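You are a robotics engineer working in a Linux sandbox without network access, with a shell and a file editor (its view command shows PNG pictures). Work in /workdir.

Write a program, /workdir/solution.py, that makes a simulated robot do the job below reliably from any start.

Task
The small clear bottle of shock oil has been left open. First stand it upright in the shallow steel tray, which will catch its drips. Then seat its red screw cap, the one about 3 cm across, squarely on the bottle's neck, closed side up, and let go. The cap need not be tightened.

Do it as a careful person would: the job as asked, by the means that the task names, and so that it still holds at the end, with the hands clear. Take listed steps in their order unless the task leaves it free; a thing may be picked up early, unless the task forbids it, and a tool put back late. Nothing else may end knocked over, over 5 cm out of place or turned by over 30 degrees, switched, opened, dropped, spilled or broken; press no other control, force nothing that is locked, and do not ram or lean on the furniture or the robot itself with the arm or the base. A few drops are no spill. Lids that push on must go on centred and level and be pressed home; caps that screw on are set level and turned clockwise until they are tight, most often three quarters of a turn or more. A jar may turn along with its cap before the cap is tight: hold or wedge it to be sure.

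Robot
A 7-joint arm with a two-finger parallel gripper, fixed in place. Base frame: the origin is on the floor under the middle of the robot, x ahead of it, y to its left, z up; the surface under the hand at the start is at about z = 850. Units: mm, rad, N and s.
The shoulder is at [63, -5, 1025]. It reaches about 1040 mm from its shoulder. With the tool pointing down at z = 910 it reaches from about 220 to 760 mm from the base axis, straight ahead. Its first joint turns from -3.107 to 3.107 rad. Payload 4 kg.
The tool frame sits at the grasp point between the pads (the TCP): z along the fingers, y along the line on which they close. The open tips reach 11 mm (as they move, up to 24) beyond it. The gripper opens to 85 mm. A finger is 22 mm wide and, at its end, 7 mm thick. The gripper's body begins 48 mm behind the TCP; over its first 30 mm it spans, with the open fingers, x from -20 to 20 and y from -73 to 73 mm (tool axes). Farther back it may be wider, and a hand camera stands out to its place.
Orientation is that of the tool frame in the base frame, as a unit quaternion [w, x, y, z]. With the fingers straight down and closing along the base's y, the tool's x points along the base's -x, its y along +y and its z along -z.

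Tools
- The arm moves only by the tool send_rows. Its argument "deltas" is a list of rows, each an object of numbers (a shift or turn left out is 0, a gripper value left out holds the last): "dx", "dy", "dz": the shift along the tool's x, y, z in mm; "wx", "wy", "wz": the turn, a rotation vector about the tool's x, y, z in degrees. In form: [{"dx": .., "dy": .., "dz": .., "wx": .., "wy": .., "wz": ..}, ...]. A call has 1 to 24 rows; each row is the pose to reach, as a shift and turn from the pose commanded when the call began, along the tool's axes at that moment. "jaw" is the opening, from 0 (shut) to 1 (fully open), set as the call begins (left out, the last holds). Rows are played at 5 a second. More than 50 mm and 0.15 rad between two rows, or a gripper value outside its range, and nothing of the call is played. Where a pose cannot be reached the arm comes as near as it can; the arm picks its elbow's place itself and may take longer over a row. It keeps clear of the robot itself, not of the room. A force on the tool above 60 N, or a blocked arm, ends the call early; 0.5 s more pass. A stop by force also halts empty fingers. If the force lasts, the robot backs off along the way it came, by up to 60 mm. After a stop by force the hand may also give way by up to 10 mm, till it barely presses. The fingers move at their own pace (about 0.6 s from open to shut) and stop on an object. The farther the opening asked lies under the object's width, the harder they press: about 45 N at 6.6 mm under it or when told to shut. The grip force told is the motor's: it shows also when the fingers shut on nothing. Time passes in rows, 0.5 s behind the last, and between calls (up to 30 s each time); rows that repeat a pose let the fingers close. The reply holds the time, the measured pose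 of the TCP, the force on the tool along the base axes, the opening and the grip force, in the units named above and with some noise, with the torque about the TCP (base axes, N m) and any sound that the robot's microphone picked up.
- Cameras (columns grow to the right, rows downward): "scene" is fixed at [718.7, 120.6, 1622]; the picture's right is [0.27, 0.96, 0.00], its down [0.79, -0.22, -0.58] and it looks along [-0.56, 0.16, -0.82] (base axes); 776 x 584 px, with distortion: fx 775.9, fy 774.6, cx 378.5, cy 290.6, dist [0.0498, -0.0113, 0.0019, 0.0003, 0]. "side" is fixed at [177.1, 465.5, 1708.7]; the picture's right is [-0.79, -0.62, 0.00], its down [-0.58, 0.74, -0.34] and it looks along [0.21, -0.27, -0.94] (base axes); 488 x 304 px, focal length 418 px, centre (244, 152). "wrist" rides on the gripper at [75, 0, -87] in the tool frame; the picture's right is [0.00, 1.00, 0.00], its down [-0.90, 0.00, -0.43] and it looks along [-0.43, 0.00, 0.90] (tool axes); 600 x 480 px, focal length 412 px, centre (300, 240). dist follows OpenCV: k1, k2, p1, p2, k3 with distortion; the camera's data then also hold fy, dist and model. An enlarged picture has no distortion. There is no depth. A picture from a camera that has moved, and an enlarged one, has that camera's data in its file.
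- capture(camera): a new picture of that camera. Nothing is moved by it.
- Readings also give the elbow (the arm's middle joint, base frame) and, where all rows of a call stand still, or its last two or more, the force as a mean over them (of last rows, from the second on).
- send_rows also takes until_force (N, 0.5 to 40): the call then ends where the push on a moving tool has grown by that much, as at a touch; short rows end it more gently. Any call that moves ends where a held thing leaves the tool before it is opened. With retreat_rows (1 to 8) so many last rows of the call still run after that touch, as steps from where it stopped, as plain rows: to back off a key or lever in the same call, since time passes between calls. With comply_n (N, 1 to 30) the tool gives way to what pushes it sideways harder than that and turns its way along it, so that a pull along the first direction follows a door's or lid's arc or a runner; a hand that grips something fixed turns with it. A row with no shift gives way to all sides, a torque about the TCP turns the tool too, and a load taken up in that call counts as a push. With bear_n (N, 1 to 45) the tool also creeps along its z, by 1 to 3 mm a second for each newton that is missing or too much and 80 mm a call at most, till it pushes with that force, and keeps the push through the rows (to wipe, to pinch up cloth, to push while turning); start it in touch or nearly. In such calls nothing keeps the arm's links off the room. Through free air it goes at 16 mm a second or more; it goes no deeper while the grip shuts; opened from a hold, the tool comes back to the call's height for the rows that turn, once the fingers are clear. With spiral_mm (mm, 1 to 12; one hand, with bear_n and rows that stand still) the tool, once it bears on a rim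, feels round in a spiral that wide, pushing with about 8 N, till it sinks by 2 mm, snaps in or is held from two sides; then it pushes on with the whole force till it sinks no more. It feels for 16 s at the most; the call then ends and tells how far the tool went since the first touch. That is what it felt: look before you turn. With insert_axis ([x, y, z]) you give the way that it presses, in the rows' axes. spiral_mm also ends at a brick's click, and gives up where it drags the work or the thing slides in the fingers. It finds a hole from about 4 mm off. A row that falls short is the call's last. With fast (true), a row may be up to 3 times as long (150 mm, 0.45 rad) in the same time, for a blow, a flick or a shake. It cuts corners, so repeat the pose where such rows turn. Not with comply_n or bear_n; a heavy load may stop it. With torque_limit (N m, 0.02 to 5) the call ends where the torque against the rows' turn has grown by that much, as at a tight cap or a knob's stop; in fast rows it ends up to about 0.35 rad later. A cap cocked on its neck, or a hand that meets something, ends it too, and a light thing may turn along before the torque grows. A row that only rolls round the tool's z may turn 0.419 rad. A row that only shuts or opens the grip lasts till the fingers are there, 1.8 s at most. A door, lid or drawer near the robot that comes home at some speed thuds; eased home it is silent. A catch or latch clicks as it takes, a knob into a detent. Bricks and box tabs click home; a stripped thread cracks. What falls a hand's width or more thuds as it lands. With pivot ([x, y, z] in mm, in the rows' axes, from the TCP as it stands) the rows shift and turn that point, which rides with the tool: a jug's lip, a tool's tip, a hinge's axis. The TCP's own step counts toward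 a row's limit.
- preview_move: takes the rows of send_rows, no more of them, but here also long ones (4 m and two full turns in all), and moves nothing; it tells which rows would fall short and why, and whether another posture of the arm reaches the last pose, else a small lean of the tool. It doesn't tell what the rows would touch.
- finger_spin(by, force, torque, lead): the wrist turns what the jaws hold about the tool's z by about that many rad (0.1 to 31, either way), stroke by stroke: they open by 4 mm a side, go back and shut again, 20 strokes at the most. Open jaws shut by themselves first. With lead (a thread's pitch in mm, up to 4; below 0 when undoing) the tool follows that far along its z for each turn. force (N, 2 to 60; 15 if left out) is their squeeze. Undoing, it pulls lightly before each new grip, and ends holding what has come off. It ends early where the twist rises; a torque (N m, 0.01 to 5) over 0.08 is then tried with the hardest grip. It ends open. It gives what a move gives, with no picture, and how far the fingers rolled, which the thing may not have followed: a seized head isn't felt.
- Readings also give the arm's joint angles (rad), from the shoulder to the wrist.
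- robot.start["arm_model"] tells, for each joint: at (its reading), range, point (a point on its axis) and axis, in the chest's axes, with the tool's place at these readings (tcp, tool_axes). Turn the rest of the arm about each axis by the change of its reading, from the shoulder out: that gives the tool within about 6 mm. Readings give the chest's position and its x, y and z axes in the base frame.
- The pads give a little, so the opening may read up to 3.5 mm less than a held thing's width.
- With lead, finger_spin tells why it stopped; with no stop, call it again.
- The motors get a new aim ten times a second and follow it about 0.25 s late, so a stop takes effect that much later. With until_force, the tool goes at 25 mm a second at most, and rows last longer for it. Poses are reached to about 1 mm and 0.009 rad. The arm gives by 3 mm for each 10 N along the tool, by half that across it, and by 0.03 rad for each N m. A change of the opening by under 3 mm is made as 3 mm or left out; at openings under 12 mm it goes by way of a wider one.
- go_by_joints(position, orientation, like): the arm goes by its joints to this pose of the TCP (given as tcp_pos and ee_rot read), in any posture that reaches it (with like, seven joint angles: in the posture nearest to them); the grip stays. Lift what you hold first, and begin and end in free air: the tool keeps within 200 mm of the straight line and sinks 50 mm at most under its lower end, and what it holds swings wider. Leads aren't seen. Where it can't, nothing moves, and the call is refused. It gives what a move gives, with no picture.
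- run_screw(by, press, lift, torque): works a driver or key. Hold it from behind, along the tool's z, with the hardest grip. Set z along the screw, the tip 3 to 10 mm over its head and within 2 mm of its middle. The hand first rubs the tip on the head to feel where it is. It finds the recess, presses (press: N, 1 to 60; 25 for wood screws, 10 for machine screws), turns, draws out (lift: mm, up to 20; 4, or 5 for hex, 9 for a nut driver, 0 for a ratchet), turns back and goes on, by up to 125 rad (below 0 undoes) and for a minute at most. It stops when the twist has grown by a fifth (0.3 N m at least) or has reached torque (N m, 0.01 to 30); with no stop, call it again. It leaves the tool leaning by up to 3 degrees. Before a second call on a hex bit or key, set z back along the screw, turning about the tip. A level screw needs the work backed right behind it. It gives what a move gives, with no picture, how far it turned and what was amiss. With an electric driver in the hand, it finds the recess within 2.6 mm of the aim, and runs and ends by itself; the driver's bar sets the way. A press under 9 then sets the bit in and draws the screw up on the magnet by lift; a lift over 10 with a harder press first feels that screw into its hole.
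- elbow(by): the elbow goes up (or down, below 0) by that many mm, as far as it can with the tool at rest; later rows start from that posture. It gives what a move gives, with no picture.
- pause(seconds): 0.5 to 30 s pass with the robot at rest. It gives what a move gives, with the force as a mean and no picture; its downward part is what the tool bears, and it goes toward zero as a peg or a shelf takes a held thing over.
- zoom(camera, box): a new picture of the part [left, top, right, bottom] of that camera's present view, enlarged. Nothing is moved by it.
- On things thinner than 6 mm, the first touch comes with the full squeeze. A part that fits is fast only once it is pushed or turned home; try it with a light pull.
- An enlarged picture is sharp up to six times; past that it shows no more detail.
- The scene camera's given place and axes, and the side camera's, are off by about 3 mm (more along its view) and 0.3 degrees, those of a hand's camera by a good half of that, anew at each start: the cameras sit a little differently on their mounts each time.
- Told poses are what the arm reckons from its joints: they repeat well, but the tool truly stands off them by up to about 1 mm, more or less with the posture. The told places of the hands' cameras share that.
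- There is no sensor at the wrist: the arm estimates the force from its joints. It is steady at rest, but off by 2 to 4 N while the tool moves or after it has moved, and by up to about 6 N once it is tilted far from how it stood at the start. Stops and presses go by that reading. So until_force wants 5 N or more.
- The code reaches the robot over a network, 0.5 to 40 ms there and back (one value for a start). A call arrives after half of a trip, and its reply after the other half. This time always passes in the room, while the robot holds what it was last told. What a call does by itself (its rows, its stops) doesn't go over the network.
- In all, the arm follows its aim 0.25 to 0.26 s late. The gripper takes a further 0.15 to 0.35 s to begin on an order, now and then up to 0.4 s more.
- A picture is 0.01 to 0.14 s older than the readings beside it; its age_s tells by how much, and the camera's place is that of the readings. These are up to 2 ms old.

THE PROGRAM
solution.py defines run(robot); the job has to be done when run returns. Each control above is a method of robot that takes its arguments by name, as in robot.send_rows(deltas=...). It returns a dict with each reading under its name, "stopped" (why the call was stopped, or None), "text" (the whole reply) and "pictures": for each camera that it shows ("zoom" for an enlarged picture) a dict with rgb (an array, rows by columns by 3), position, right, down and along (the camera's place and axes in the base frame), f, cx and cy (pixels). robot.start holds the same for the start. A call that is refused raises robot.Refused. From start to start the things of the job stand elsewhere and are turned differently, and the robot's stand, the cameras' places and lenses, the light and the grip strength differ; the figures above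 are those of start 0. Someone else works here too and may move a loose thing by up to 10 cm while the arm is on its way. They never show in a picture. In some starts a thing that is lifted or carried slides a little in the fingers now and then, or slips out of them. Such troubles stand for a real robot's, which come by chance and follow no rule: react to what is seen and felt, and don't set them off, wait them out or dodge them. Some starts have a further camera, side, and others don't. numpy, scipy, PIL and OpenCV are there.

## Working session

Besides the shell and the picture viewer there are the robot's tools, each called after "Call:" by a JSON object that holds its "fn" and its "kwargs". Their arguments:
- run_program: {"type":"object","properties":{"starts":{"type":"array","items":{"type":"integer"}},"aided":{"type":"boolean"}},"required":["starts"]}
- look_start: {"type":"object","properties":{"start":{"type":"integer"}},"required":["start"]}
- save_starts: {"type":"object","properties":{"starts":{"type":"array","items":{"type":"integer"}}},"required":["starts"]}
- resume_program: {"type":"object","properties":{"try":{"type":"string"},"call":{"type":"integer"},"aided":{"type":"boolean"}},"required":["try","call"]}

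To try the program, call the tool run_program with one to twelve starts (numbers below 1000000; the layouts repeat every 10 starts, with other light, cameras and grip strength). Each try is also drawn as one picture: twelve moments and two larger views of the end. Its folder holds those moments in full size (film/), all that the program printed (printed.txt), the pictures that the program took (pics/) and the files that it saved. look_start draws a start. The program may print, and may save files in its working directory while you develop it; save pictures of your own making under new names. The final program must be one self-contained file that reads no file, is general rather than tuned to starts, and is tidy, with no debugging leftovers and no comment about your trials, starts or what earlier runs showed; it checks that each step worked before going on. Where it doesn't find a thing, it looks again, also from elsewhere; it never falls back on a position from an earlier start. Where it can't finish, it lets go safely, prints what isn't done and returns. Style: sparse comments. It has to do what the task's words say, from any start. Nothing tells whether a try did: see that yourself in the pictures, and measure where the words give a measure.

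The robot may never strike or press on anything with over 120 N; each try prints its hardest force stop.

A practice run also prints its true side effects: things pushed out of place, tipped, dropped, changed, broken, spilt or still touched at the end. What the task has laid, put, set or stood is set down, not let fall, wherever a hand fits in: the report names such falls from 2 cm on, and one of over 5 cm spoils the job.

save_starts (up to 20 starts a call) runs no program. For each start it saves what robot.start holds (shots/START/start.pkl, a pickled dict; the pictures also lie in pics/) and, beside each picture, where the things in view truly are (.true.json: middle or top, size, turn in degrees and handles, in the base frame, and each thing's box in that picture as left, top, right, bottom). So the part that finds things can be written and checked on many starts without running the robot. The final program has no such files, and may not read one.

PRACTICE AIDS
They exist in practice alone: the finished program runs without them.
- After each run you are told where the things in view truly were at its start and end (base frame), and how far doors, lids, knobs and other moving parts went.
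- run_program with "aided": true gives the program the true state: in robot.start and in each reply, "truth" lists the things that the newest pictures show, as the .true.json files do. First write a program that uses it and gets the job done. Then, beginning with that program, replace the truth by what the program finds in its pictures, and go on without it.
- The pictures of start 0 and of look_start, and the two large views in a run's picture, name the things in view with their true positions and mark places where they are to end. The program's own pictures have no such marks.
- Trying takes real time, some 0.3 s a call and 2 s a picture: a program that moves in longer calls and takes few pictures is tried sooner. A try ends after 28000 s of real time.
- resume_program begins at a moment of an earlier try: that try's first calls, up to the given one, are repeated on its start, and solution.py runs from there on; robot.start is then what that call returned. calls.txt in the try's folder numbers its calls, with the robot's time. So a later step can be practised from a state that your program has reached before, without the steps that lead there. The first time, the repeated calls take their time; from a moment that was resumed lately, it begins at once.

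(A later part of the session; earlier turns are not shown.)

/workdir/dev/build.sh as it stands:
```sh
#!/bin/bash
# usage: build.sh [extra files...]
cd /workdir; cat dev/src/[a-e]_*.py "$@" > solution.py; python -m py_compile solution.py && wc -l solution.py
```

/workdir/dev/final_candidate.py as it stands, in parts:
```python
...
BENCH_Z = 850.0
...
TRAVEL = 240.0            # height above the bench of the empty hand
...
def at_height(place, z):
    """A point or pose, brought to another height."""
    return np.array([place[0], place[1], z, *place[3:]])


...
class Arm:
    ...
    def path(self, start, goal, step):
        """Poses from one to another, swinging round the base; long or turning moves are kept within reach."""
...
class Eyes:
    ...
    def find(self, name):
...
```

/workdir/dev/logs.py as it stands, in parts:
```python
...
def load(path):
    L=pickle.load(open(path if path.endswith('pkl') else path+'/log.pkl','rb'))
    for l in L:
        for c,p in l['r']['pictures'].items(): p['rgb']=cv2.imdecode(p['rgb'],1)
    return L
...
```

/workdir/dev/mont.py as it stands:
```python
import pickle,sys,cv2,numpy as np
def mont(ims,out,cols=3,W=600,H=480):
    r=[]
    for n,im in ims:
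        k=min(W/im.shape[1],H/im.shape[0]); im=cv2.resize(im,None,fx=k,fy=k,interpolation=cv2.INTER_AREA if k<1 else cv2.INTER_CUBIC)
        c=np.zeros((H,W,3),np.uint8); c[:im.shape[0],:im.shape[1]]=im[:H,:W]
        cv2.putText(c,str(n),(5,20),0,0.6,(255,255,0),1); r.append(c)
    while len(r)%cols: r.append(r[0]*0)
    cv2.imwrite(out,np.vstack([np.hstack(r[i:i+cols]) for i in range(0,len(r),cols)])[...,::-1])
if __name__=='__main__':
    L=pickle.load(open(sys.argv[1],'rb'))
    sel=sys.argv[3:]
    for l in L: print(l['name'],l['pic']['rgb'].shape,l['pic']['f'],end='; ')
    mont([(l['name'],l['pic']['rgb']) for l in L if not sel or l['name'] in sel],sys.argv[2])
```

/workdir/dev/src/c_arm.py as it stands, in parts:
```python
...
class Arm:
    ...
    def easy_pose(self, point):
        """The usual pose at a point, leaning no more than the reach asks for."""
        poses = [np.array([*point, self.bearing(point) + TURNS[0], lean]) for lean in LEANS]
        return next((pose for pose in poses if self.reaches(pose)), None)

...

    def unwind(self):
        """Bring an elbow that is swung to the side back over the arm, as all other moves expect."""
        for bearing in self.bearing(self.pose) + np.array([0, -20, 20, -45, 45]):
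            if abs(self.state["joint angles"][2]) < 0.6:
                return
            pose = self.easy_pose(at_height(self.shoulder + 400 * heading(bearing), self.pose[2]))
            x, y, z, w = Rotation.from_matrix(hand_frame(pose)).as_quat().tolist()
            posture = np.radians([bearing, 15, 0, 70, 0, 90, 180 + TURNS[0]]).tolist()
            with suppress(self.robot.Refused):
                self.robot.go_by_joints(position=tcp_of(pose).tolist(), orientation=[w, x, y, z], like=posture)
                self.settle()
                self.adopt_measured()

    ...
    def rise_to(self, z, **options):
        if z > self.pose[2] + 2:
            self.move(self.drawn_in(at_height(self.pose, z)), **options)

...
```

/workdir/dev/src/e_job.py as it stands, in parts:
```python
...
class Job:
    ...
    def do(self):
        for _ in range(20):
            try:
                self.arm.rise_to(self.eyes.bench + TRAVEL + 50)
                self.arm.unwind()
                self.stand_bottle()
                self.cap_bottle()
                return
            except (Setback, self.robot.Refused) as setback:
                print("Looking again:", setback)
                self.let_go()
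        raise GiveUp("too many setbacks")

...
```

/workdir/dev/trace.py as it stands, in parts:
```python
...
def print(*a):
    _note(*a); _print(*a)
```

```bash
cd /workdir; python - <<'EOF'
import sys; sys.path.insert(0,'dev')
import cv2,pickle,numpy as np,glob
from mont import mont
ims=[]
for f in sorted(glob.glob('shots/*/start.pkl')):
    s=pickle.load(open(f,'rb'))
    for c in ('scene','side'):
        p=s['pictures'].get(c)
        if p is None: continue
        A=np.array([p[k] for k in('right','down','along')]); h,w=p['rgb'].shape[:2]
        top=0
        for z in range(800,1800,20):
            q=A@(np.array([-54,167,z])-p['position'])
            if q[2]>0 and 0<q[0]/q[2]*p['f']+p['cx']<w and 0<q[1]/q[2]*p['f']+p['cy']<h: top=z
        ims.append((top,f.split('/')[1]+c,p['rgb']))
ims.sort(key=lambda t:-t[0]); print([(a,b) for a,b,_ in ims[:8]])
mont([(b,c) for a,b,c in ims[:4]],'dev/a.png',2,700,460)
print({k:v for k,v in s['arm_model'].items()}.keys())
EOF
```

```text
[(1380, '14side'), (1360, '18side'), (1280, '16scene'), (1280, '35665side'), (1240, '15scene'), (1220, '4side'), (1200, '13scene'), (1180, '12side')]
dict_keys(['at', 'range', 'point', 'axis', 'slides', 'tcp', 'tool_axes'])
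```

View /workdir/dev/a.png

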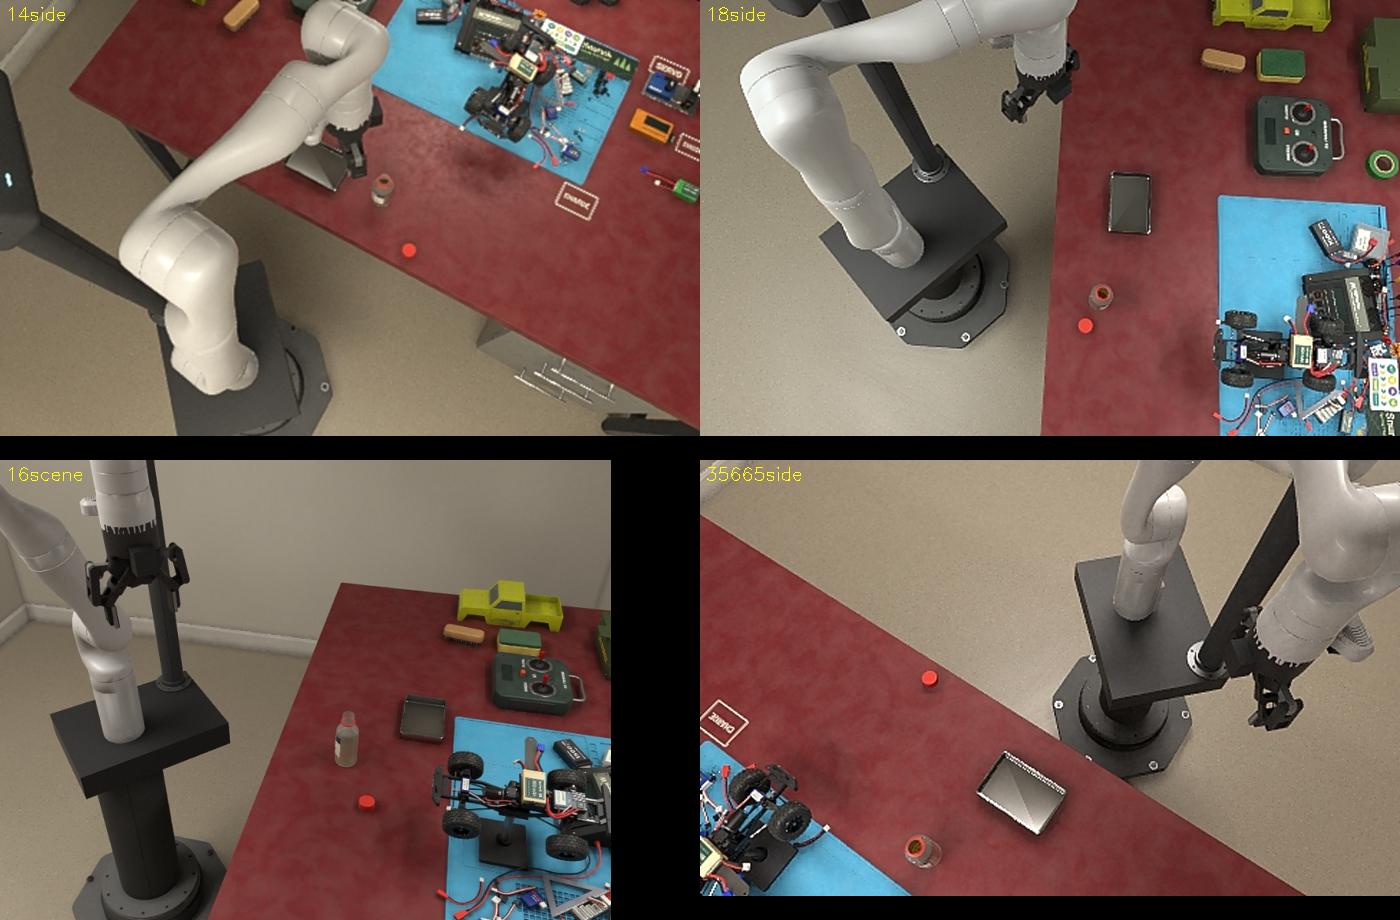

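```bash
cd /workdir; python - <<'EOF'
def sub(path, old, new):
    s = open(path).read()
    assert s.count(old) == 1, (path, old, s.count(old))
    open(path, "w").write(s.replace(old, new))
sub("dev/src/e_job.py", '''                self.arm.rise_to(self.eyes.bench + TRAVEL + 50)
                self.arm.unwind()
''', '''                self.arm.unwind(self.eyes.bench + TRAVEL + 50)
''')
sub("dev/src/c_arm.py", "    def unwind(self):\n", "    def unwind(self, free_z):\n")
sub("dev/src/c_arm.py", '''                return
            pose = self.easy_pose(at_height(self.shoulder''', '''                return
            self.rise_to(free_z)
            pose = self.easy_pose(at_height(self.shoulder''')
EOF
cat > dev/exp_first.py <<'EOF'


def run(robot):
    known = ('clock', 'tcp_pos', 'ee_rot', 'force', 'moment', 'gripper_', 'joint', 'elbow', 'chest', 'mean force')
    class R:
        Refused, start = robot.Refused, robot.start
        def __getattr__(self, name):
            def call(**k):
                r = getattr(robot, name)(**k)
                if "tcp_pos" in r:
                    print(name, r["tcp_pos"], r["joint angles"][:3], [x for x in r["text"].split("\n") if x and not x.startswith(known)])
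                return r
            return call
    job = Job(R())
    print(robot.start["tcp_pos"], robot.start["joint angles"][:3])
    job.arm.unwind(BENCH_Z + TRAVEL + 50)
    job.eyes.find("tray")
EOF
dev/build.sh dev/exp_first.py
```

```text
1072 solution.py
```

Call:
{"fn": "save_starts", "kwargs": {"starts": [200,201,202,203,204,205,206,207,208,209,210,211,212,213,214,215,216,217,218,219]}}

```text
shots/200: start.pkl, pics/000_scene.true.json, pics/000_wrist.true.json, pics/000_side.true.json
shots/201: start.pkl, pics/000_scene.true.json, pics/000_wrist.true.json, pics/000_side.true.json
shots/202: start.pkl, pics/000_scene.true.json, pics/000_wrist.true.json, pics/000_side.true.json
shots/203: start.pkl, pics/000_scene.true.json, pics/000_wrist.true.json, pics/000_side.true.json
shots/204: start.pkl, pics/000_scene.true.json, pics/000_wrist.true.json, pics/000_side.true.json
shots/205: start.pkl, pics/000_scene.true.json, pics/000_wrist.true.json, pics/000_side.true.json
shots/206: start.pkl, pics/000_scene.true.json, pics/000_wrist.true.json, pics/000_side.true.json
shots/207: start.pkl, pics/000_scene.true.json, pics/000_wrist.true.json, pics/000_side.true.json
shots/208: start.pkl, pics/000_scene.true.json, pics/000_wrist.true.json, pics/000_side.true.json
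shots/209: start.pkl, pics/000_scene.true.json, pics/000_wrist.true.json, pics/000_side.true.json
shots/210: start.pkl, pics/000_scene.true.json, pics/000_wrist.true.json, pics/000_side.true.json
shots/211: start.pkl, pics/000_scene.true.json, pics/000_wrist.true.json, pics/000_side.true.json
shots/212: start.pkl, pics/000_scene.true.json, pics/000_wrist.true.json, pics/000_side.true.json
shots/213: start.pkl, pics/000_scene.true.json, pics/000_wrist.true.json, pics/000_side.true.json
shots/214: start.pkl, pics/000_scene.true.json, pics/000_wrist.true.json, pics/000_side.true.json
shots/215: start.pkl, pics/000_scene.true.json, pics/000_wrist.true.json, pics/000_side.true.json
shots/216: start.pkl, pics/000_scene.true.json, pics/000_wrist.true.json, pics/000_side.true.json
shots/217: start.pkl, pics/000_scene.true.json, pics/000_wrist.true.json, pics/000_side.true.json
shots/218: start.pkl, pics/000_scene.true.json, pics/000_wrist.true.json, pics/000_side.true.json
shots/219: start.pkl, pics/000_scene.true.json, pics/000_wrist.true.json, pics/000_side.true.json
```

Call:
{"fn": "save_starts", "kwargs": {"starts": [220,221,222,223,224,225,226,227,228,229,230,231,232,233,234,235,236,237,238,239]}}

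```text
shots/220: start.pkl, pics/000_scene.true.json, pics/000_wrist.true.json, pics/000_side.true.json
shots/221: start.pkl, pics/000_scene.true.json, pics/000_wrist.true.json, pics/000_side.true.json
shots/222: start.pkl, pics/000_scene.true.json, pics/000_wrist.true.json, pics/000_side.true.json
shots/223: start.pkl, pics/000_scene.true.json, pics/000_wrist.true.json, pics/000_side.true.json
shots/224: start.pkl, pics/000_scene.true.json, pics/000_wrist.true.json, pics/000_side.true.json
shots/225: start.pkl, pics/000_scene.true.json, pics/000_wrist.true.json, pics/000_side.true.json
shots/226: start.pkl, pics/000_scene.true.json, pics/000_wrist.true.json, pics/000_side.true.json
shots/227: start.pkl, pics/000_scene.true.json, pics/000_wrist.true.json, pics/000_side.true.json
shots/228: start.pkl, pics/000_scene.true.json, pics/000_wrist.true.json, pics/000_side.true.json
shots/229: start.pkl, pics/000_scene.true.json, pics/000_wrist.true.json, pics/000_side.true.json
shots/230: start.pkl, pics/000_scene.true.json, pics/000_wrist.true.json, pics/000_side.true.json
shots/231: start.pkl, pics/000_scene.true.json, pics/000_wrist.true.json, pics/000_side.true.json
shots/232: start.pkl, pics/000_scene.true.json, pics/000_wrist.true.json, pics/000_side.true.json
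shots/233: start.pkl, pics/000_scene.true.json, pics/000_wrist.true.json, pics/000_side.true.json
shots/234: start.pkl, pics/000_scene.true.json, pics/000_wrist.true.json, pics/000_side.true.json
shots/235: start.pkl, pics/000_scene.true.json, pics/000_wrist.true.json, pics/000_side.true.json
shots/236: start.pkl, pics/000_scene.true.json, pics/000_wrist.true.json, pics/000_side.true.json
shots/237: start.pkl, pics/000_scene.true.json, pics/000_wrist.true.json, pics/000_side.true.json
shots/238: start.pkl, pics/000_scene.true.json, pics/000_wrist.true.json, pics/000_side.true.json
shots/239: start.pkl, pics/000_scene.true.json, pics/000_wrist.true.json, pics/000_side.true.json
```

Call:
{"fn": "save_starts", "kwargs": {"starts": [240,241,242,243,244,245,246,247,248,249,250,251,252,253,254,255,256,257,258,259]}}

```text
shots/240: start.pkl, pics/000_scene.true.json, pics/000_wrist.true.json, pics/000_side.true.json
shots/241: start.pkl, pics/000_scene.true.json, pics/000_wrist.true.json, pics/000_side.true.json
shots/242: start.pkl, pics/000_scene.true.json, pics/000_wrist.true.json, pics/000_side.true.json
shots/243: start.pkl, pics/000_scene.true.json, pics/000_wrist.true.json, pics/000_side.true.json
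shots/244: start.pkl, pics/000_scene.true.json, pics/000_wrist.true.json, pics/000_side.true.json
shots/245: start.pkl, pics/000_scene.true.json, pics/000_wrist.true.json, pics/000_side.true.json
shots/246: start.pkl, pics/000_scene.true.json, pics/000_wrist.true.json, pics/000_side.true.json
shots/247: start.pkl, pics/000_scene.true.json, pics/000_wrist.true.json, pics/000_side.true.json
shots/248: start.pkl, pics/000_scene.true.json, pics/000_wrist.true.json, pics/000_side.true.json
shots/249: start.pkl, pics/000_scene.true.json, pics/000_wrist.true.json, pics/000_side.true.json
shots/250: start.pkl, pics/000_scene.true.json, pics/000_wrist.true.json, pics/000_side.true.json
shots/251: start.pkl, pics/000_scene.true.json, pics/000_wrist.true.json, pics/000_side.true.json
shots/252: start.pkl, pics/000_scene.true.json, pics/000_wrist.true.json, pics/000_side.true.json
shots/253: start.pkl, pics/000_scene.true.json, pics/000_wrist.true.json, pics/000_side.true.json
shots/254: start.pkl, pics/000_scene.true.json, pics/000_wrist.true.json, pics/000_side.true.json
shots/255: start.pkl, pics/000_scene.true.json, pics/000_wrist.true.json, pics/000_side.true.json
shots/256: start.pkl, pics/000_scene.true.json, pics/000_wrist.true.json, pics/000_side.true.json
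shots/257: start.pkl, pics/000_scene.true.json, pics/000_wrist.true.json, pics/000_side.true.json
shots/258: start.pkl, pics/000_scene.true.json, pics/000_wrist.true.json, pics/000_side.true.json
shots/259: start.pkl, pics/000_scene.true.json, pics/000_wrist.true.json, pics/000_side.true.json
```

```bash
cd /workdir; python - <<'EOF'
import pickle,glob,numpy as np
rows=[]
for f in glob.glob('shots/2??/start.pkl'):
    s=pickle.load(open(f,'rb')); p=s['tcp_pos']
    rows.append((round(np.degrees(np.arctan2(p[1]+5,p[0]-63))), f.split('/')[1], round(np.hypot(p[1]+5,p[0]-63)), p[2], s['joint angles'][:3]))
for r in sorted(rows): print(*r)
EOF
```

```text
-13 234 391 1111.7 [0.199, 0.202, 0.555]
-8 202 313 1163.3 [-2.164, -0.504, -1.215]
-7 253 313 1163.4 [1.84, -0.586, 1.136]
-1 209 313 1208.8 [1.901, -0.454, 1.227]
-1 210 314 1152.5 [-2.046, -0.511, -1.215]
2 200 377 1112.8 [-0.89, 0.55, -1.562]
3 230 315 1165.4 [-1.941, -0.45, -1.265]
3 244 397 1108.7 [-0.73, 0.408, -1.18]
4 221 314 1194.9 [2.049, -0.557, 1.141]
5 207 397 1110.2 [-0.703, 0.41, -1.183]
6 238 314 1154.6 [1.95, -0.478, 1.223]
7 256 314 1157.5 [1.957, -0.463, 1.23]
15 218 400 1111.9 [-0.487, 0.377, -1.087]
18 254 318 1168.4 [2.133, -0.403, 1.279]
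19 246 317 1134.8 [2.087, -0.386, 1.302]
22 205 318 1211.6 [2.133, -0.225, 1.454]
22 228 385 1157.8 [-0.117, 0.227, -0.651]
23 213 319 1175.4 [0.136, 0.024, -0.25]
23 249 403 1186.8 [0.108, 0.253, -0.4]
25 201 320 1159.5 [0.209, 0.024, -0.215]
25 248 404 1114.7 [-0.126, 0.295, -0.759]
28 258 490 1116.9 [0.248, 0.464, -0.419]
29 212 408 1109.2 [0.082, 0.272, -0.565]
30 217 322 1141.3 [0.415, 0.023, -0.096]
30 222 323 1133.4 [0.401, 0.023, -0.099]
32 225 407 1106.6 [0.206, 0.255, -0.443]
34 243 423 1138.4 [0.389, 0.276, -0.262]
35 226 325 1205.7 [0.581, 0.044, -0.003]
35 231 398 1190.7 [0.475, 0.223, -0.175]
36 237 326 1200.6 [0.607, 0.044, 0.005]
36 239 409 1151.3 [0.531, 0.234, -0.11]
39 216 412 1167.9 [0.646, 0.241, -0.033]
41 240 329 1192.2 [0.695, 0.045, 0.003]
42 232 414 1143.5 [0.677, 0.237, -0.042]
45 241 332 1118.6 [0.698, 0.04, -0.061]
46 252 416 1162.2 [0.801, 0.246, 0.031]
47 233 333 1117.6 [0.792, 0.042, -0.003]
49 245 335 1204.7 [0.852, 0.065, 0.012]
53 229 338 1165.4 [0.881, 0.054, -0.016]
54 250 415 1112.0 [0.997, 0.236, 0.084]
54 251 422 1101.8 [0.946, 0.257, 0.037]
59 206 343 1156.9 [0.997, 0.065, -0.009]
60 235 346 1178.9 [1.121, 0.072, 0.096]
61 204 346 1168.1 [1.068, 0.073, 0.019]
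62 203 430 1082.1 [1.056, 0.278, -0.002]
62 214 347 1150.6 [1.061, 0.072, -0.005]
66 215 351 1147.5 [1.134, 0.08, -0.007]
67 208 351 1138.2 [1.147, 0.08, -0.002]
68 227 437 1081.9 [1.178, 0.291, 0.0]
68 257 353 1182.7 [1.194, 0.091, 0.017]
71 224 356 1176.0 [1.246, 0.096, 0.021]
72 223 402 1134.1 [1.269, 0.201, 0.035]
72 247 357 1191.9 [1.257, 0.103, 0.012]
79 236 363 1182.0 [1.353, 0.115, -0.003]
79 242 364 1166.7 [1.389, 0.112, 0.023]
82 220 447 1081.7 [1.433, 0.312, 0.033]
84 219 422 1112.2 [1.48, 0.248, 0.044]
90 211 376 1143.3 [1.573, 0.136, 0.007]
91 255 376 1192.8 [1.686, 0.147, 0.147]
92 259 379 1105.7 [1.59, 0.143, -0.012]
```

Call:
{"fn": "run_program", "kwargs": {"starts": [35665,211,255,259,220,202,200,234,228,205], "aided": true}}

```text
start 35665: the program ran to its end; ended at 19 s after 5 calls; force stops 0; side effects: none; picture: runs/035_start35665/film.png
truly, at the start (base frame, mm): shock oil bottle middle [544.0, 460.0, 906.0], turned 108.0 degrees; steel parts tray top [379.0, 393.0, 852.0], turned -45.0 degrees; lid middle [506.0, 153.0, 858.0], turned -45.0 degrees; steel parts tray middle [379.0, 393.0, 860.0], turned -45.0 degrees
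truly, at the end (base frame, mm): shock oil bottle middle [544.0, 460.0, 906.0], turned 108.0 degrees; steel parts tray top [379.0, 393.0, 852.0], turned -45.0 degrees; lid middle [506.0, 153.0, 858.0], turned -45.0 degrees; steel parts tray middle [379.0, 393.0, 860.0], turned -45.0 degrees; front right wheel middle [714.0, 390.0, 966.0], turned to -0.0 degrees (shut 0.0, open 360.0); right steering knuckle middle [722.0, 382.0, 963.0], turned to 0.0 degrees (shut 0.0, open 28.0); steering tie rod middle [741.0, 342.0, 957.0], turned to -0.0 degrees (shut 0.0, open 30.0); steering servo arm middle [747.0, 346.0, 962.0], turned to 0.0 degrees (shut 0.0, open 30.0)
truly, parts that move: front right wheel turns from 0 (shut) to 360 (open) degrees: -0 at the start, -0 to -0 on the way, -0 at the end; right steering knuckle turns from 0 (shut) to 28 (open) degrees: 0 at the start, 0 to 0 on the way, 0 at the end; steering tie rod turns from 0 (shut) to 30 (open) degrees: -0 at the start, -0 to -0 on the way, -0 at the end; steering servo arm turns from 0 (shut) to 30 (open) degrees: 0 at the start, 0 to 0 on the way, 0 at the end
[62.6, 371.8, 1113.8] [1.555, 0.138, -0.005]
send_rows [327.3, 370.4, 1108.4] [1.108, 0.232, 0.131] []

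start 211: the program ran to its end; ended at 20 s after 5 calls; force stops 0; side effects: none; picture: runs/035_start211/film.png
truly, at the start (base frame, mm): shock oil bottle middle [501.0, 364.0, 906.0], turned -175.0 degrees; steel parts tray top [475.0, 489.0, 852.0], turned -45.0 degrees; lid middle [602.0, 249.0, 858.0], turned -45.0 degrees
truly, at the end (base frame, mm): shock oil bottle middle [501.0, 364.0, 906.0], turned -175.0 degrees; steel parts tray top [475.0, 489.0, 852.0], turned -45.0 degrees; lid middle [602.0, 249.0, 858.0], turned -45.0 degrees; steel parts tray middle [475.0, 489.0, 860.0], turned -45.0 degrees; front right wheel middle [715.0, 390.0, 966.0], turned to -0.0 degrees (shut 0.0, open 360.0); right steering knuckle middle [722.0, 382.0, 963.0], turned to 0.0 degrees (shut 0.0, open 28.0); cream pack balance plug middle [765.0, 446.0, 988.0], turned 10.0 degrees; battery strap middle [773.0, 465.0, 1003.0], turned to 180.0 degrees (shut 0.0, open 180.0); balance wire middle [778.0, 440.0, 995.0]; steering tie rod middle [741.0, 342.0, 957.0], turned to -0.0 degrees (shut 0.0, open 30.0); balance wire middle [780.0, 437.0, 996.0]; balance wire middle [782.0, 440.0, 996.0]; steering servo arm middle [747.0, 346.0, 962.0], turned to 0.0 degrees (shut 0.0, open 30.0); radio power switch middle [513.0, 768.0, 892.0], slid to 0.0 (shut 0.0, open 10.0); steering stick middle [573.0, 762.0, 913.0], turned to -0.0 degrees (shut 0.0, open 25.0); controller lead middle [798.0, 446.0, 971.0]
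truly, parts that move: front right wheel turns from 0 (shut) to 360 (open) degrees: -0 at the start, -0 to -0 on the way, -0 at the end; right steering knuckle turns from 0 (shut) to 28 (open) degrees: 0 at the start, 0 to 0 on the way, 0 at the end; battery strap turns from 0 (shut) to 180 (open) degrees: 180 at the start, 180 to 180 on the way, 180 at the end; steering tie rod turns from 0 (shut) to 30 (open) degrees: -0 at the start, -0 to -0 on the way, -0 at the end; steering servo arm turns from 0 (shut) to 30 (open) degrees: 0 at the start, 0 to 0 on the way, 0 at the end; radio power switch slides from 0 (shut) to 10 (open) mm: 0 at the start, 0 to 0 on the way, 0 at the end; steering stick turns from 0 (shut) to 25 (open) degrees: -0 at the start, -0 to -0 on the way, -0 at the end; throttle stick turns from 0 (shut) to 25 (open) degrees: 0 at the start, 0 to 0 on the way, 0 at the end
[60.4, 371.2, 1143.3] [1.573, 0.136, 0.007]
send_rows [431.3, 469.9, 1108.9] [0.986, 0.613, 0.087] []

start 255: the program ran to its end; ended at 19 s after 5 calls; force stops 0; side effects: none; picture: runs/035_start255/film.png
truly, at the start (base frame, mm): shock oil bottle middle [544.0, 460.0, 906.0], turned 108.0 degrees; steel parts tray top [379.0, 393.0, 852.0], turned -45.0 degrees; lid middle [506.0, 153.0, 858.0], turned -45.0 degrees
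truly, at the end (base frame, mm): shock oil bottle middle [544.0, 460.0, 906.0], turned 108.0 degrees; steel parts tray top [379.0, 393.0, 852.0], turned -45.0 degrees; lid middle [506.0, 153.0, 858.0], turned -45.0 degrees; steel parts tray middle [379.0, 393.0, 860.0], turned -45.0 degrees; front right wheel middle [714.0, 390.0, 966.0], turned to -0.0 degrees (shut 0.0, open 360.0); right steering knuckle middle [722.0, 382.0, 963.0], turned to 0.0 degrees (shut 0.0, open 28.0); steering tie rod middle [741.0, 342.0, 957.0], turned to -0.0 degrees (shut 0.0, open 30.0); steering servo arm middle [747.0, 346.0, 962.0], turned to 0.0 degrees (shut 0.0, open 30.0)
truly, parts that move: front right wheel turns from 0 (shut) to 360 (open) degrees: -0 at the start, -0 to -0 on the way, -0 at the end; right steering knuckle turns from 0 (shut) to 28 (open) degrees: 0 at the start, 0 to 0 on the way, 0 at the end; steering tie rod turns from 0 (shut) to 30 (open) degrees: -0 at the start, -0 to -0 on the way, -0 at the end; steering servo arm turns from 0 (shut) to 30 (open) degrees: 0 at the start, 0 to 0 on the way, 0 at the end
[58.7, 371.3, 1192.8] [1.686, 0.147, 0.147]
send_rows [332.3, 376.3, 1109.0] [1.196, 0.253, 0.262] []

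start 259: the program ran to its end; ended at 20 s after 6 calls; force stops 0; side effects: none; picture: runs/035_start259/film.png
truly, at the start (base frame, mm): shock oil bottle middle [457.0, 328.0, 906.0], turned 62.0 degrees; steel parts tray top [435.0, 521.0, 852.0], turned -45.0 degrees; lid middle [563.0, 280.0, 858.0], turned -45.0 degrees
truly, at the end (base frame, mm): shock oil bottle middle [457.0, 328.0, 906.0], turned 62.0 degrees; steel parts tray top [435.0, 521.0, 852.0], turned -45.0 degrees; lid middle [563.0, 280.0, 858.0], turned -45.0 degrees; steel parts tray middle [435.0, 521.0, 860.0], turned -45.0 degrees; front right wheel middle [644.0, 390.0, 966.0], turned to -0.0 degrees (shut 0.0, open 360.0); right steering knuckle middle [651.0, 382.0, 963.0], turned to 0.0 degrees (shut 0.0, open 28.0); cream pack plug middle [705.0, 483.0, 1009.0], turned 142.0 degrees; cream pack balance plug middle [694.0, 446.0, 988.0], turned 10.0 degrees; battery strap middle [703.0, 465.0, 1003.0], turned to 180.0 degrees (shut 0.0, open 180.0); steering stick middle [502.0, 762.0, 913.0], turned to -0.0 degrees (shut 0.0, open 25.0); radio power switch middle [442.0, 768.0, 892.0], slid to 0.0 (shut 0.0, open 10.0); balance wire middle [707.0, 440.0, 995.0]; balance wire middle [709.0, 437.0, 996.0]; balance wire middle [711.0, 441.0, 996.0]; pack wire middle [721.0, 460.0, 1002.0]; pack wire middle [724.0, 463.0, 1003.0]
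truly, parts that move: front right wheel turns from 0 (shut) to 360 (open) degrees: -0 at the start, -0 to -0 on the way, -0 at the end; right steering knuckle turns from 0 (shut) to 28 (open) degrees: 0 at the start, 0 to 0 on the way, 0 at the end; battery strap turns from 0 (shut) to 180 (open) degrees: 180 at the start, 180 to 180 on the way, 180 at the end; steering stick turns from 0 (shut) to 25 (open) degrees: -0 at the start, -0 to -0 on the way, -0 at the end; radio power switch slides from 0 (shut) to 10 (open) mm: 0 at the start, 0 to 0 on the way, 0 at the end
[47.5, 373.2, 1105.7] [1.59, 0.143, -0.012]
send_rows [47.8, 373.2, 1108.9] [1.59, 0.143, -0.012] []
send_rows [385.6, 505.7, 1108.2] [1.134, 0.49, 0.061] []

start 220: the program ran to its end; ended at 21 s after 7 calls; force stops 0; side effects: none; picture: runs/035_start220/film.png
truly, at the start (base frame, mm): shock oil bottle middle [455.0, 391.0, 906.0], turned -8.0 degrees; steel parts tray top [314.0, 399.0, 852.0], turned -45.0 degrees; lid middle [441.0, 159.0, 858.0], turned -45.0 degrees; steel parts tray middle [314.0, 399.0, 860.0], turned -45.0 degrees; cleaning brush middle [233.0, 799.0, 867.0], turned 35.0 degrees
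truly, at the end (base frame, mm): shock oil bottle middle [455.0, 391.0, 906.0], turned -8.0 degrees; steel parts tray top [314.0, 399.0, 852.0], turned -45.0 degrees; lid middle [441.0, 159.0, 858.0], turned -45.0 degrees; steel parts tray middle [314.0, 399.0, 860.0], turned -45.0 degrees; front right wheel middle [644.0, 390.0, 966.0], turned to -0.0 degrees (shut 0.0, open 360.0); steering tie rod middle [670.0, 342.0, 957.0], turned to -0.0 degrees (shut 0.0, open 30.0)
truly, parts that move: front right wheel turns from 0 (shut) to 360 (open) degrees: -0 at the start, -0 to -0 on the way, -0 at the end; steering tie rod turns from 0 (shut) to 30 (open) degrees: -0 at the start, -0 to -0 on the way, -0 at the end
[128.9, 436.9, 1081.7] [1.433, 0.312, 0.033]
send_rows [129.0, 436.5, 1109.4] [1.429, 0.307, 0.026] []
send_rows [265.6, 370.5, 1109.3] [1.138, 0.155, 0.007] []
pause [265.5, 370.8, 1108.9] [1.14, 0.157, 0.007] []

start 202: the program ran to its end; ended at 38 s after 8 calls; force stops 0; side effects: none; picture: runs/035_start202/film.png
truly, at the start (base frame, mm): shock oil bottle middle [571.0, 392.0, 906.0], turned 38.0 degrees; steel parts tray top [363.0, 448.0, 852.0], turned -45.0 degrees; lid middle [490.0, 207.0, 858.0], turned -45.0 degrees
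truly, at the end (base frame, mm): shock oil bottle middle [571.0, 392.0, 906.0], turned 38.0 degrees; steel parts tray top [363.0, 448.0, 852.0], turned -45.0 degrees; lid middle [490.0, 207.0, 858.0], turned -45.0 degrees; steel parts tray middle [363.0, 448.0, 860.0], turned -45.0 degrees; front right wheel middle [679.0, 425.0, 966.0], turned to -0.0 degrees (shut 0.0, open 360.0); steering tie rod middle [706.0, 377.0, 957.0], turned to -0.0 degrees (shut 0.0, open 30.0); battery strap middle [738.0, 500.0, 1003.0], turned to 180.0 degrees (shut 0.0, open 180.0)
truly, parts that move: front right wheel turns from 0 (shut) to 360 (open) degrees: -0 at the start, -0 to -0 on the way, -0 at the end; steering tie rod turns from 0 (shut) to 30 (open) degrees: -0 at the start, -0 to -0 on the way, -0 at the end; battery strap turns from 0 (shut) to 180 (open) degrees: 180 at the start, 180 to 180 on the way, 180 at the end
[373.6, -46.6, 1163.3] [-2.164, -0.504, -1.215]
go_by_joints [452.5, -56.9, 1163.0] [-0.136, 0.093, -0.077] []
pause [452.5, -56.9, 1163.1] [-0.136, 0.093, -0.077] []
send_rows [311.8, 428.8, 1109.9] [0.745, 0.38, -0.548] []
pause [311.7, 428.9, 1109.8] [0.745, 0.38, -0.548] []

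start 200: the program ran to its end; ended at 30 s after 11 calls; force stops 0; side effects: none; picture: runs/035_start200/film.png
truly, at the start (base frame, mm): shock oil bottle middle [455.0, 391.0, 906.0], turned -8.0 degrees; steel parts tray top [314.0, 399.0, 852.0], turned -45.0 degrees; lid middle [441.0, 159.0, 858.0], turned -45.0 degrees
truly, at the end (base frame, mm): shock oil bottle middle [455.0, 391.0, 906.0], turned -8.0 degrees; steel parts tray top [314.0, 399.0, 852.0], turned -45.0 degrees; lid middle [441.0, 159.0, 858.0], turned -45.0 degrees; steel parts tray middle [314.0, 399.0, 860.0], turned -45.0 degrees; front right wheel middle [644.0, 390.0, 966.0], turned to -0.0 degrees (shut 0.0, open 360.0)
truly, parts that move: front right wheel turns from 0 (shut) to 360 (open) degrees: -0 at the start, -0 to -0 on the way, -0 at the end
[439.7, 9.3, 1112.8] [-0.89, 0.55, -1.562]
send_rows [439.5, 9.6, 1159.1] [-0.852, 0.52, -1.56] []
go_by_joints [457.0, 11.2, 1158.7] [0.014, 0.096, -0.096] []
pause [457.0, 11.2, 1158.8] [0.014, 0.096, -0.096] []
send_rows [265.5, 374.1, 1107.0] [0.712, 0.201, -0.532] []
pause [265.9, 373.8, 1107.3] [0.71, 0.199, -0.532] []
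send_rows [266.0, 372.7, 1109.2] [0.709, 0.195, -0.532] []
pause [266.0, 372.8, 1109.1] [0.709, 0.197, -0.532] []

start 234: the program ran to its end; ended at 32 s after 7 calls; force stops 0; side effects: none; picture: runs/035_start234/film.png
truly, at the start (base frame, mm): shock oil bottle middle [452.0, 246.0, 906.0], turned -107.0 degrees; steel parts tray top [343.0, 357.0, 852.0], turned -45.0 degrees; lid middle [470.0, 117.0, 858.0], turned -45.0 degrees
truly, at the end (base frame, mm): shock oil bottle middle [452.0, 246.0, 906.0], turned -107.0 degrees; steel parts tray top [343.0, 357.0, 852.0], turned -45.0 degrees; lid middle [470.0, 117.0, 858.0], turned -45.0 degrees; steel parts tray middle [343.0, 357.0, 860.0], turned -45.0 degrees; front right wheel middle [679.0, 354.0, 966.0], turned to -0.0 degrees (shut 0.0, open 360.0); steering tie rod middle [706.0, 307.0, 957.0], turned to -0.0 degrees (shut 0.0, open 30.0)
truly, parts that move: front right wheel turns from 0 (shut) to 360 (open) degrees: -0 at the start, -0 to -0 on the way, -0 at the end; front left wheel turns from 0 (shut) to 360 (open) degrees: -0 at the start, -0 to -0 on the way, -0 at the end; battery strap turns from 0 (shut) to 180 (open) degrees: 180 at the start, 180 to 180 on the way, 180 at the end; steering tie rod turns from 0 (shut) to 30 (open) degrees: -0 at the start, -0 to -0 on the way, -0 at the end
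[444.5, -90.0, 1111.7] [0.199, 0.202, 0.555]
send_rows [457.6, 82.4, 1111.1] [0.232, 0.251, 0.089] []
send_rows [390.7, 251.7, 1109.6] [0.424, 0.319, -0.45] []
send_rows [300.4, 343.1, 1108.9] [0.36, 0.227, -0.853] []

start 228: the program ran to its end; ended at 23 s after 7 calls; force stops 0; side effects: none; picture: runs/035_start228/film.png
truly, at the start (base frame, mm): shock oil bottle middle [443.0, 236.0, 906.0], turned 140.0 degrees; steel parts tray top [336.0, 421.0, 852.0], turned -45.0 degrees; lid middle [463.0, 180.0, 858.0], turned -45.0 degrees; steering tie rod middle [670.0, 342.0, 957.0], turned to -0.0 degrees (shut 0.0, open 30.0); front right wheel middle [644.0, 390.0, 966.0], turned to -0.0 degrees (shut 0.0, open 360.0); front left wheel middle [716.0, 317.0, 938.0], turned to -0.0 degrees (shut 0.0, open 360.0); steel parts tray middle [336.0, 421.0, 860.0], turned -45.0 degrees; cream pack balance plug middle [694.0, 446.0, 988.0], turned 10.0 degrees; balance wire middle [709.0, 437.0, 996.0]; balance wire middle [707.0, 440.0, 995.0]; balance wire middle [711.0, 441.0, 996.0]
truly, at the end (base frame, mm): shock oil bottle middle [443.0, 236.0, 906.0], turned 140.0 degrees; steel parts tray top [336.0, 421.0, 852.0], turned -45.0 degrees; lid middle [463.0, 180.0, 858.0], turned -45.0 degrees; steel parts tray middle [336.0, 421.0, 860.0], turned -45.0 degrees; front right wheel middle [644.0, 390.0, 966.0], turned to -0.0 degrees (shut 0.0, open 360.0); steering tie rod middle [670.0, 342.0, 957.0], turned to -0.0 degrees (shut 0.0, open 30.0); cream pack balance plug middle [694.0, 446.0, 988.0], turned 10.0 degrees; battery strap middle [703.0, 465.0, 1003.0], turned to 180.0 degrees (shut 0.0, open 180.0); balance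 wire middle [707.0, 440.0, 995.0]; cream pack plug middle [705.0, 483.0, 1009.0], turned 142.0 degrees; balance wire middle [709.0, 437.0, 996.0]; balance wire middle [711.0, 441.0, 996.0]; light kit lead middle [656.0, 395.0, 859.0], turned -45.0 degrees
truly, parts that move: steering tie rod turns from 0 (shut) to 30 (open) degrees: -0 at the start, -0 to -0 on the way, -0 at the end; front right wheel turns from 0 (shut) to 360 (open) degrees: -0 at the start, -0 to -0 on the way, -0 at the end; front left wheel turns from 0 (shut) to 360 (open) degrees: -0 at the start, -0 to -0 on the way, -0 at the end; battery strap turns from 0 (shut) to 180 (open) degrees: 180 at the start, 180 to 180 on the way, 180 at the end
[419.9, 140.7, 1157.8] [-0.117, 0.227, -0.651]
go_by_joints [429.7, 145.8, 1157.7] [0.3, 0.094, -0.169] []
pause [429.7, 146.0, 1157.7] [0.3, 0.096, -0.169] []
send_rows [287.1, 397.0, 1108.6] [0.756, 0.278, -0.496] []

start 205: the program ran to its end; ended at 26 s after 7 calls; force stops 0; side effects: none; picture: runs/035_start205/film.png
truly, at the start (base frame, mm): shock oil bottle middle [544.0, 460.0, 906.0], turned 108.0 degrees; steel parts tray top [379.0, 393.0, 852.0], turned -45.0 degrees; lid middle [506.0, 153.0, 858.0], turned -45.0 degrees
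truly, at the end (base frame, mm): shock oil bottle middle [544.0, 460.0, 906.0], turned 108.0 degrees; steel parts tray top [379.0, 393.0, 852.0], turned -45.0 degrees; lid middle [506.0, 153.0, 858.0], turned -45.0 degrees; steel parts tray middle [379.0, 393.0, 860.0], turned -45.0 degrees; front right wheel middle [714.0, 390.0, 966.0], turned to -0.0 degrees (shut 0.0, open 360.0); steering tie rod middle [741.0, 342.0, 957.0], turned to -0.0 degrees (shut 0.0, open 30.0)
truly, parts that move: steering tie rod turns from 0 (shut) to 30 (open) degrees: -0 at the start, -0 to -0 on the way, -0 at the end; front right wheel turns from 0 (shut) to 360 (open) degrees: -0 at the start, -0 to -0 on the way, -0 at the end
[358.7, 113.0, 1211.6] [2.133, -0.225, 1.454]
go_by_joints [431.0, 142.0, 1211.6] [0.328, 0.112, -0.134] []
pause [431.2, 141.6, 1210.9] [0.326, 0.113, -0.133] []
send_rows [330.1, 374.5, 1108.3] [0.709, 0.278, -0.415] []
```

```bash
cd /workdir; dev/build.sh; cp solution.py dev/final_candidate.py; md5sum solution.py; grep -c "" solution.py; tail -12 solution.py
```

```text
1055 solution.py
d6f490c6d29e89a7d8f24a4a13a0df05  solution.py
1055
            arm.rise_to(self.eyes.bench + TRAVEL)


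def run(robot):
    job = Job(robot)
    try:
        job.do()
        print("Done: the bottle stands in the tray and its cap sits on the neck.")
    except GiveUp as reason:
        job.let_go()
        left = "seating the cap" if job.bottle_done else "standing the bottle in the tray and seating the cap"
        print(f"Not done: {left} ({reason}).")
```

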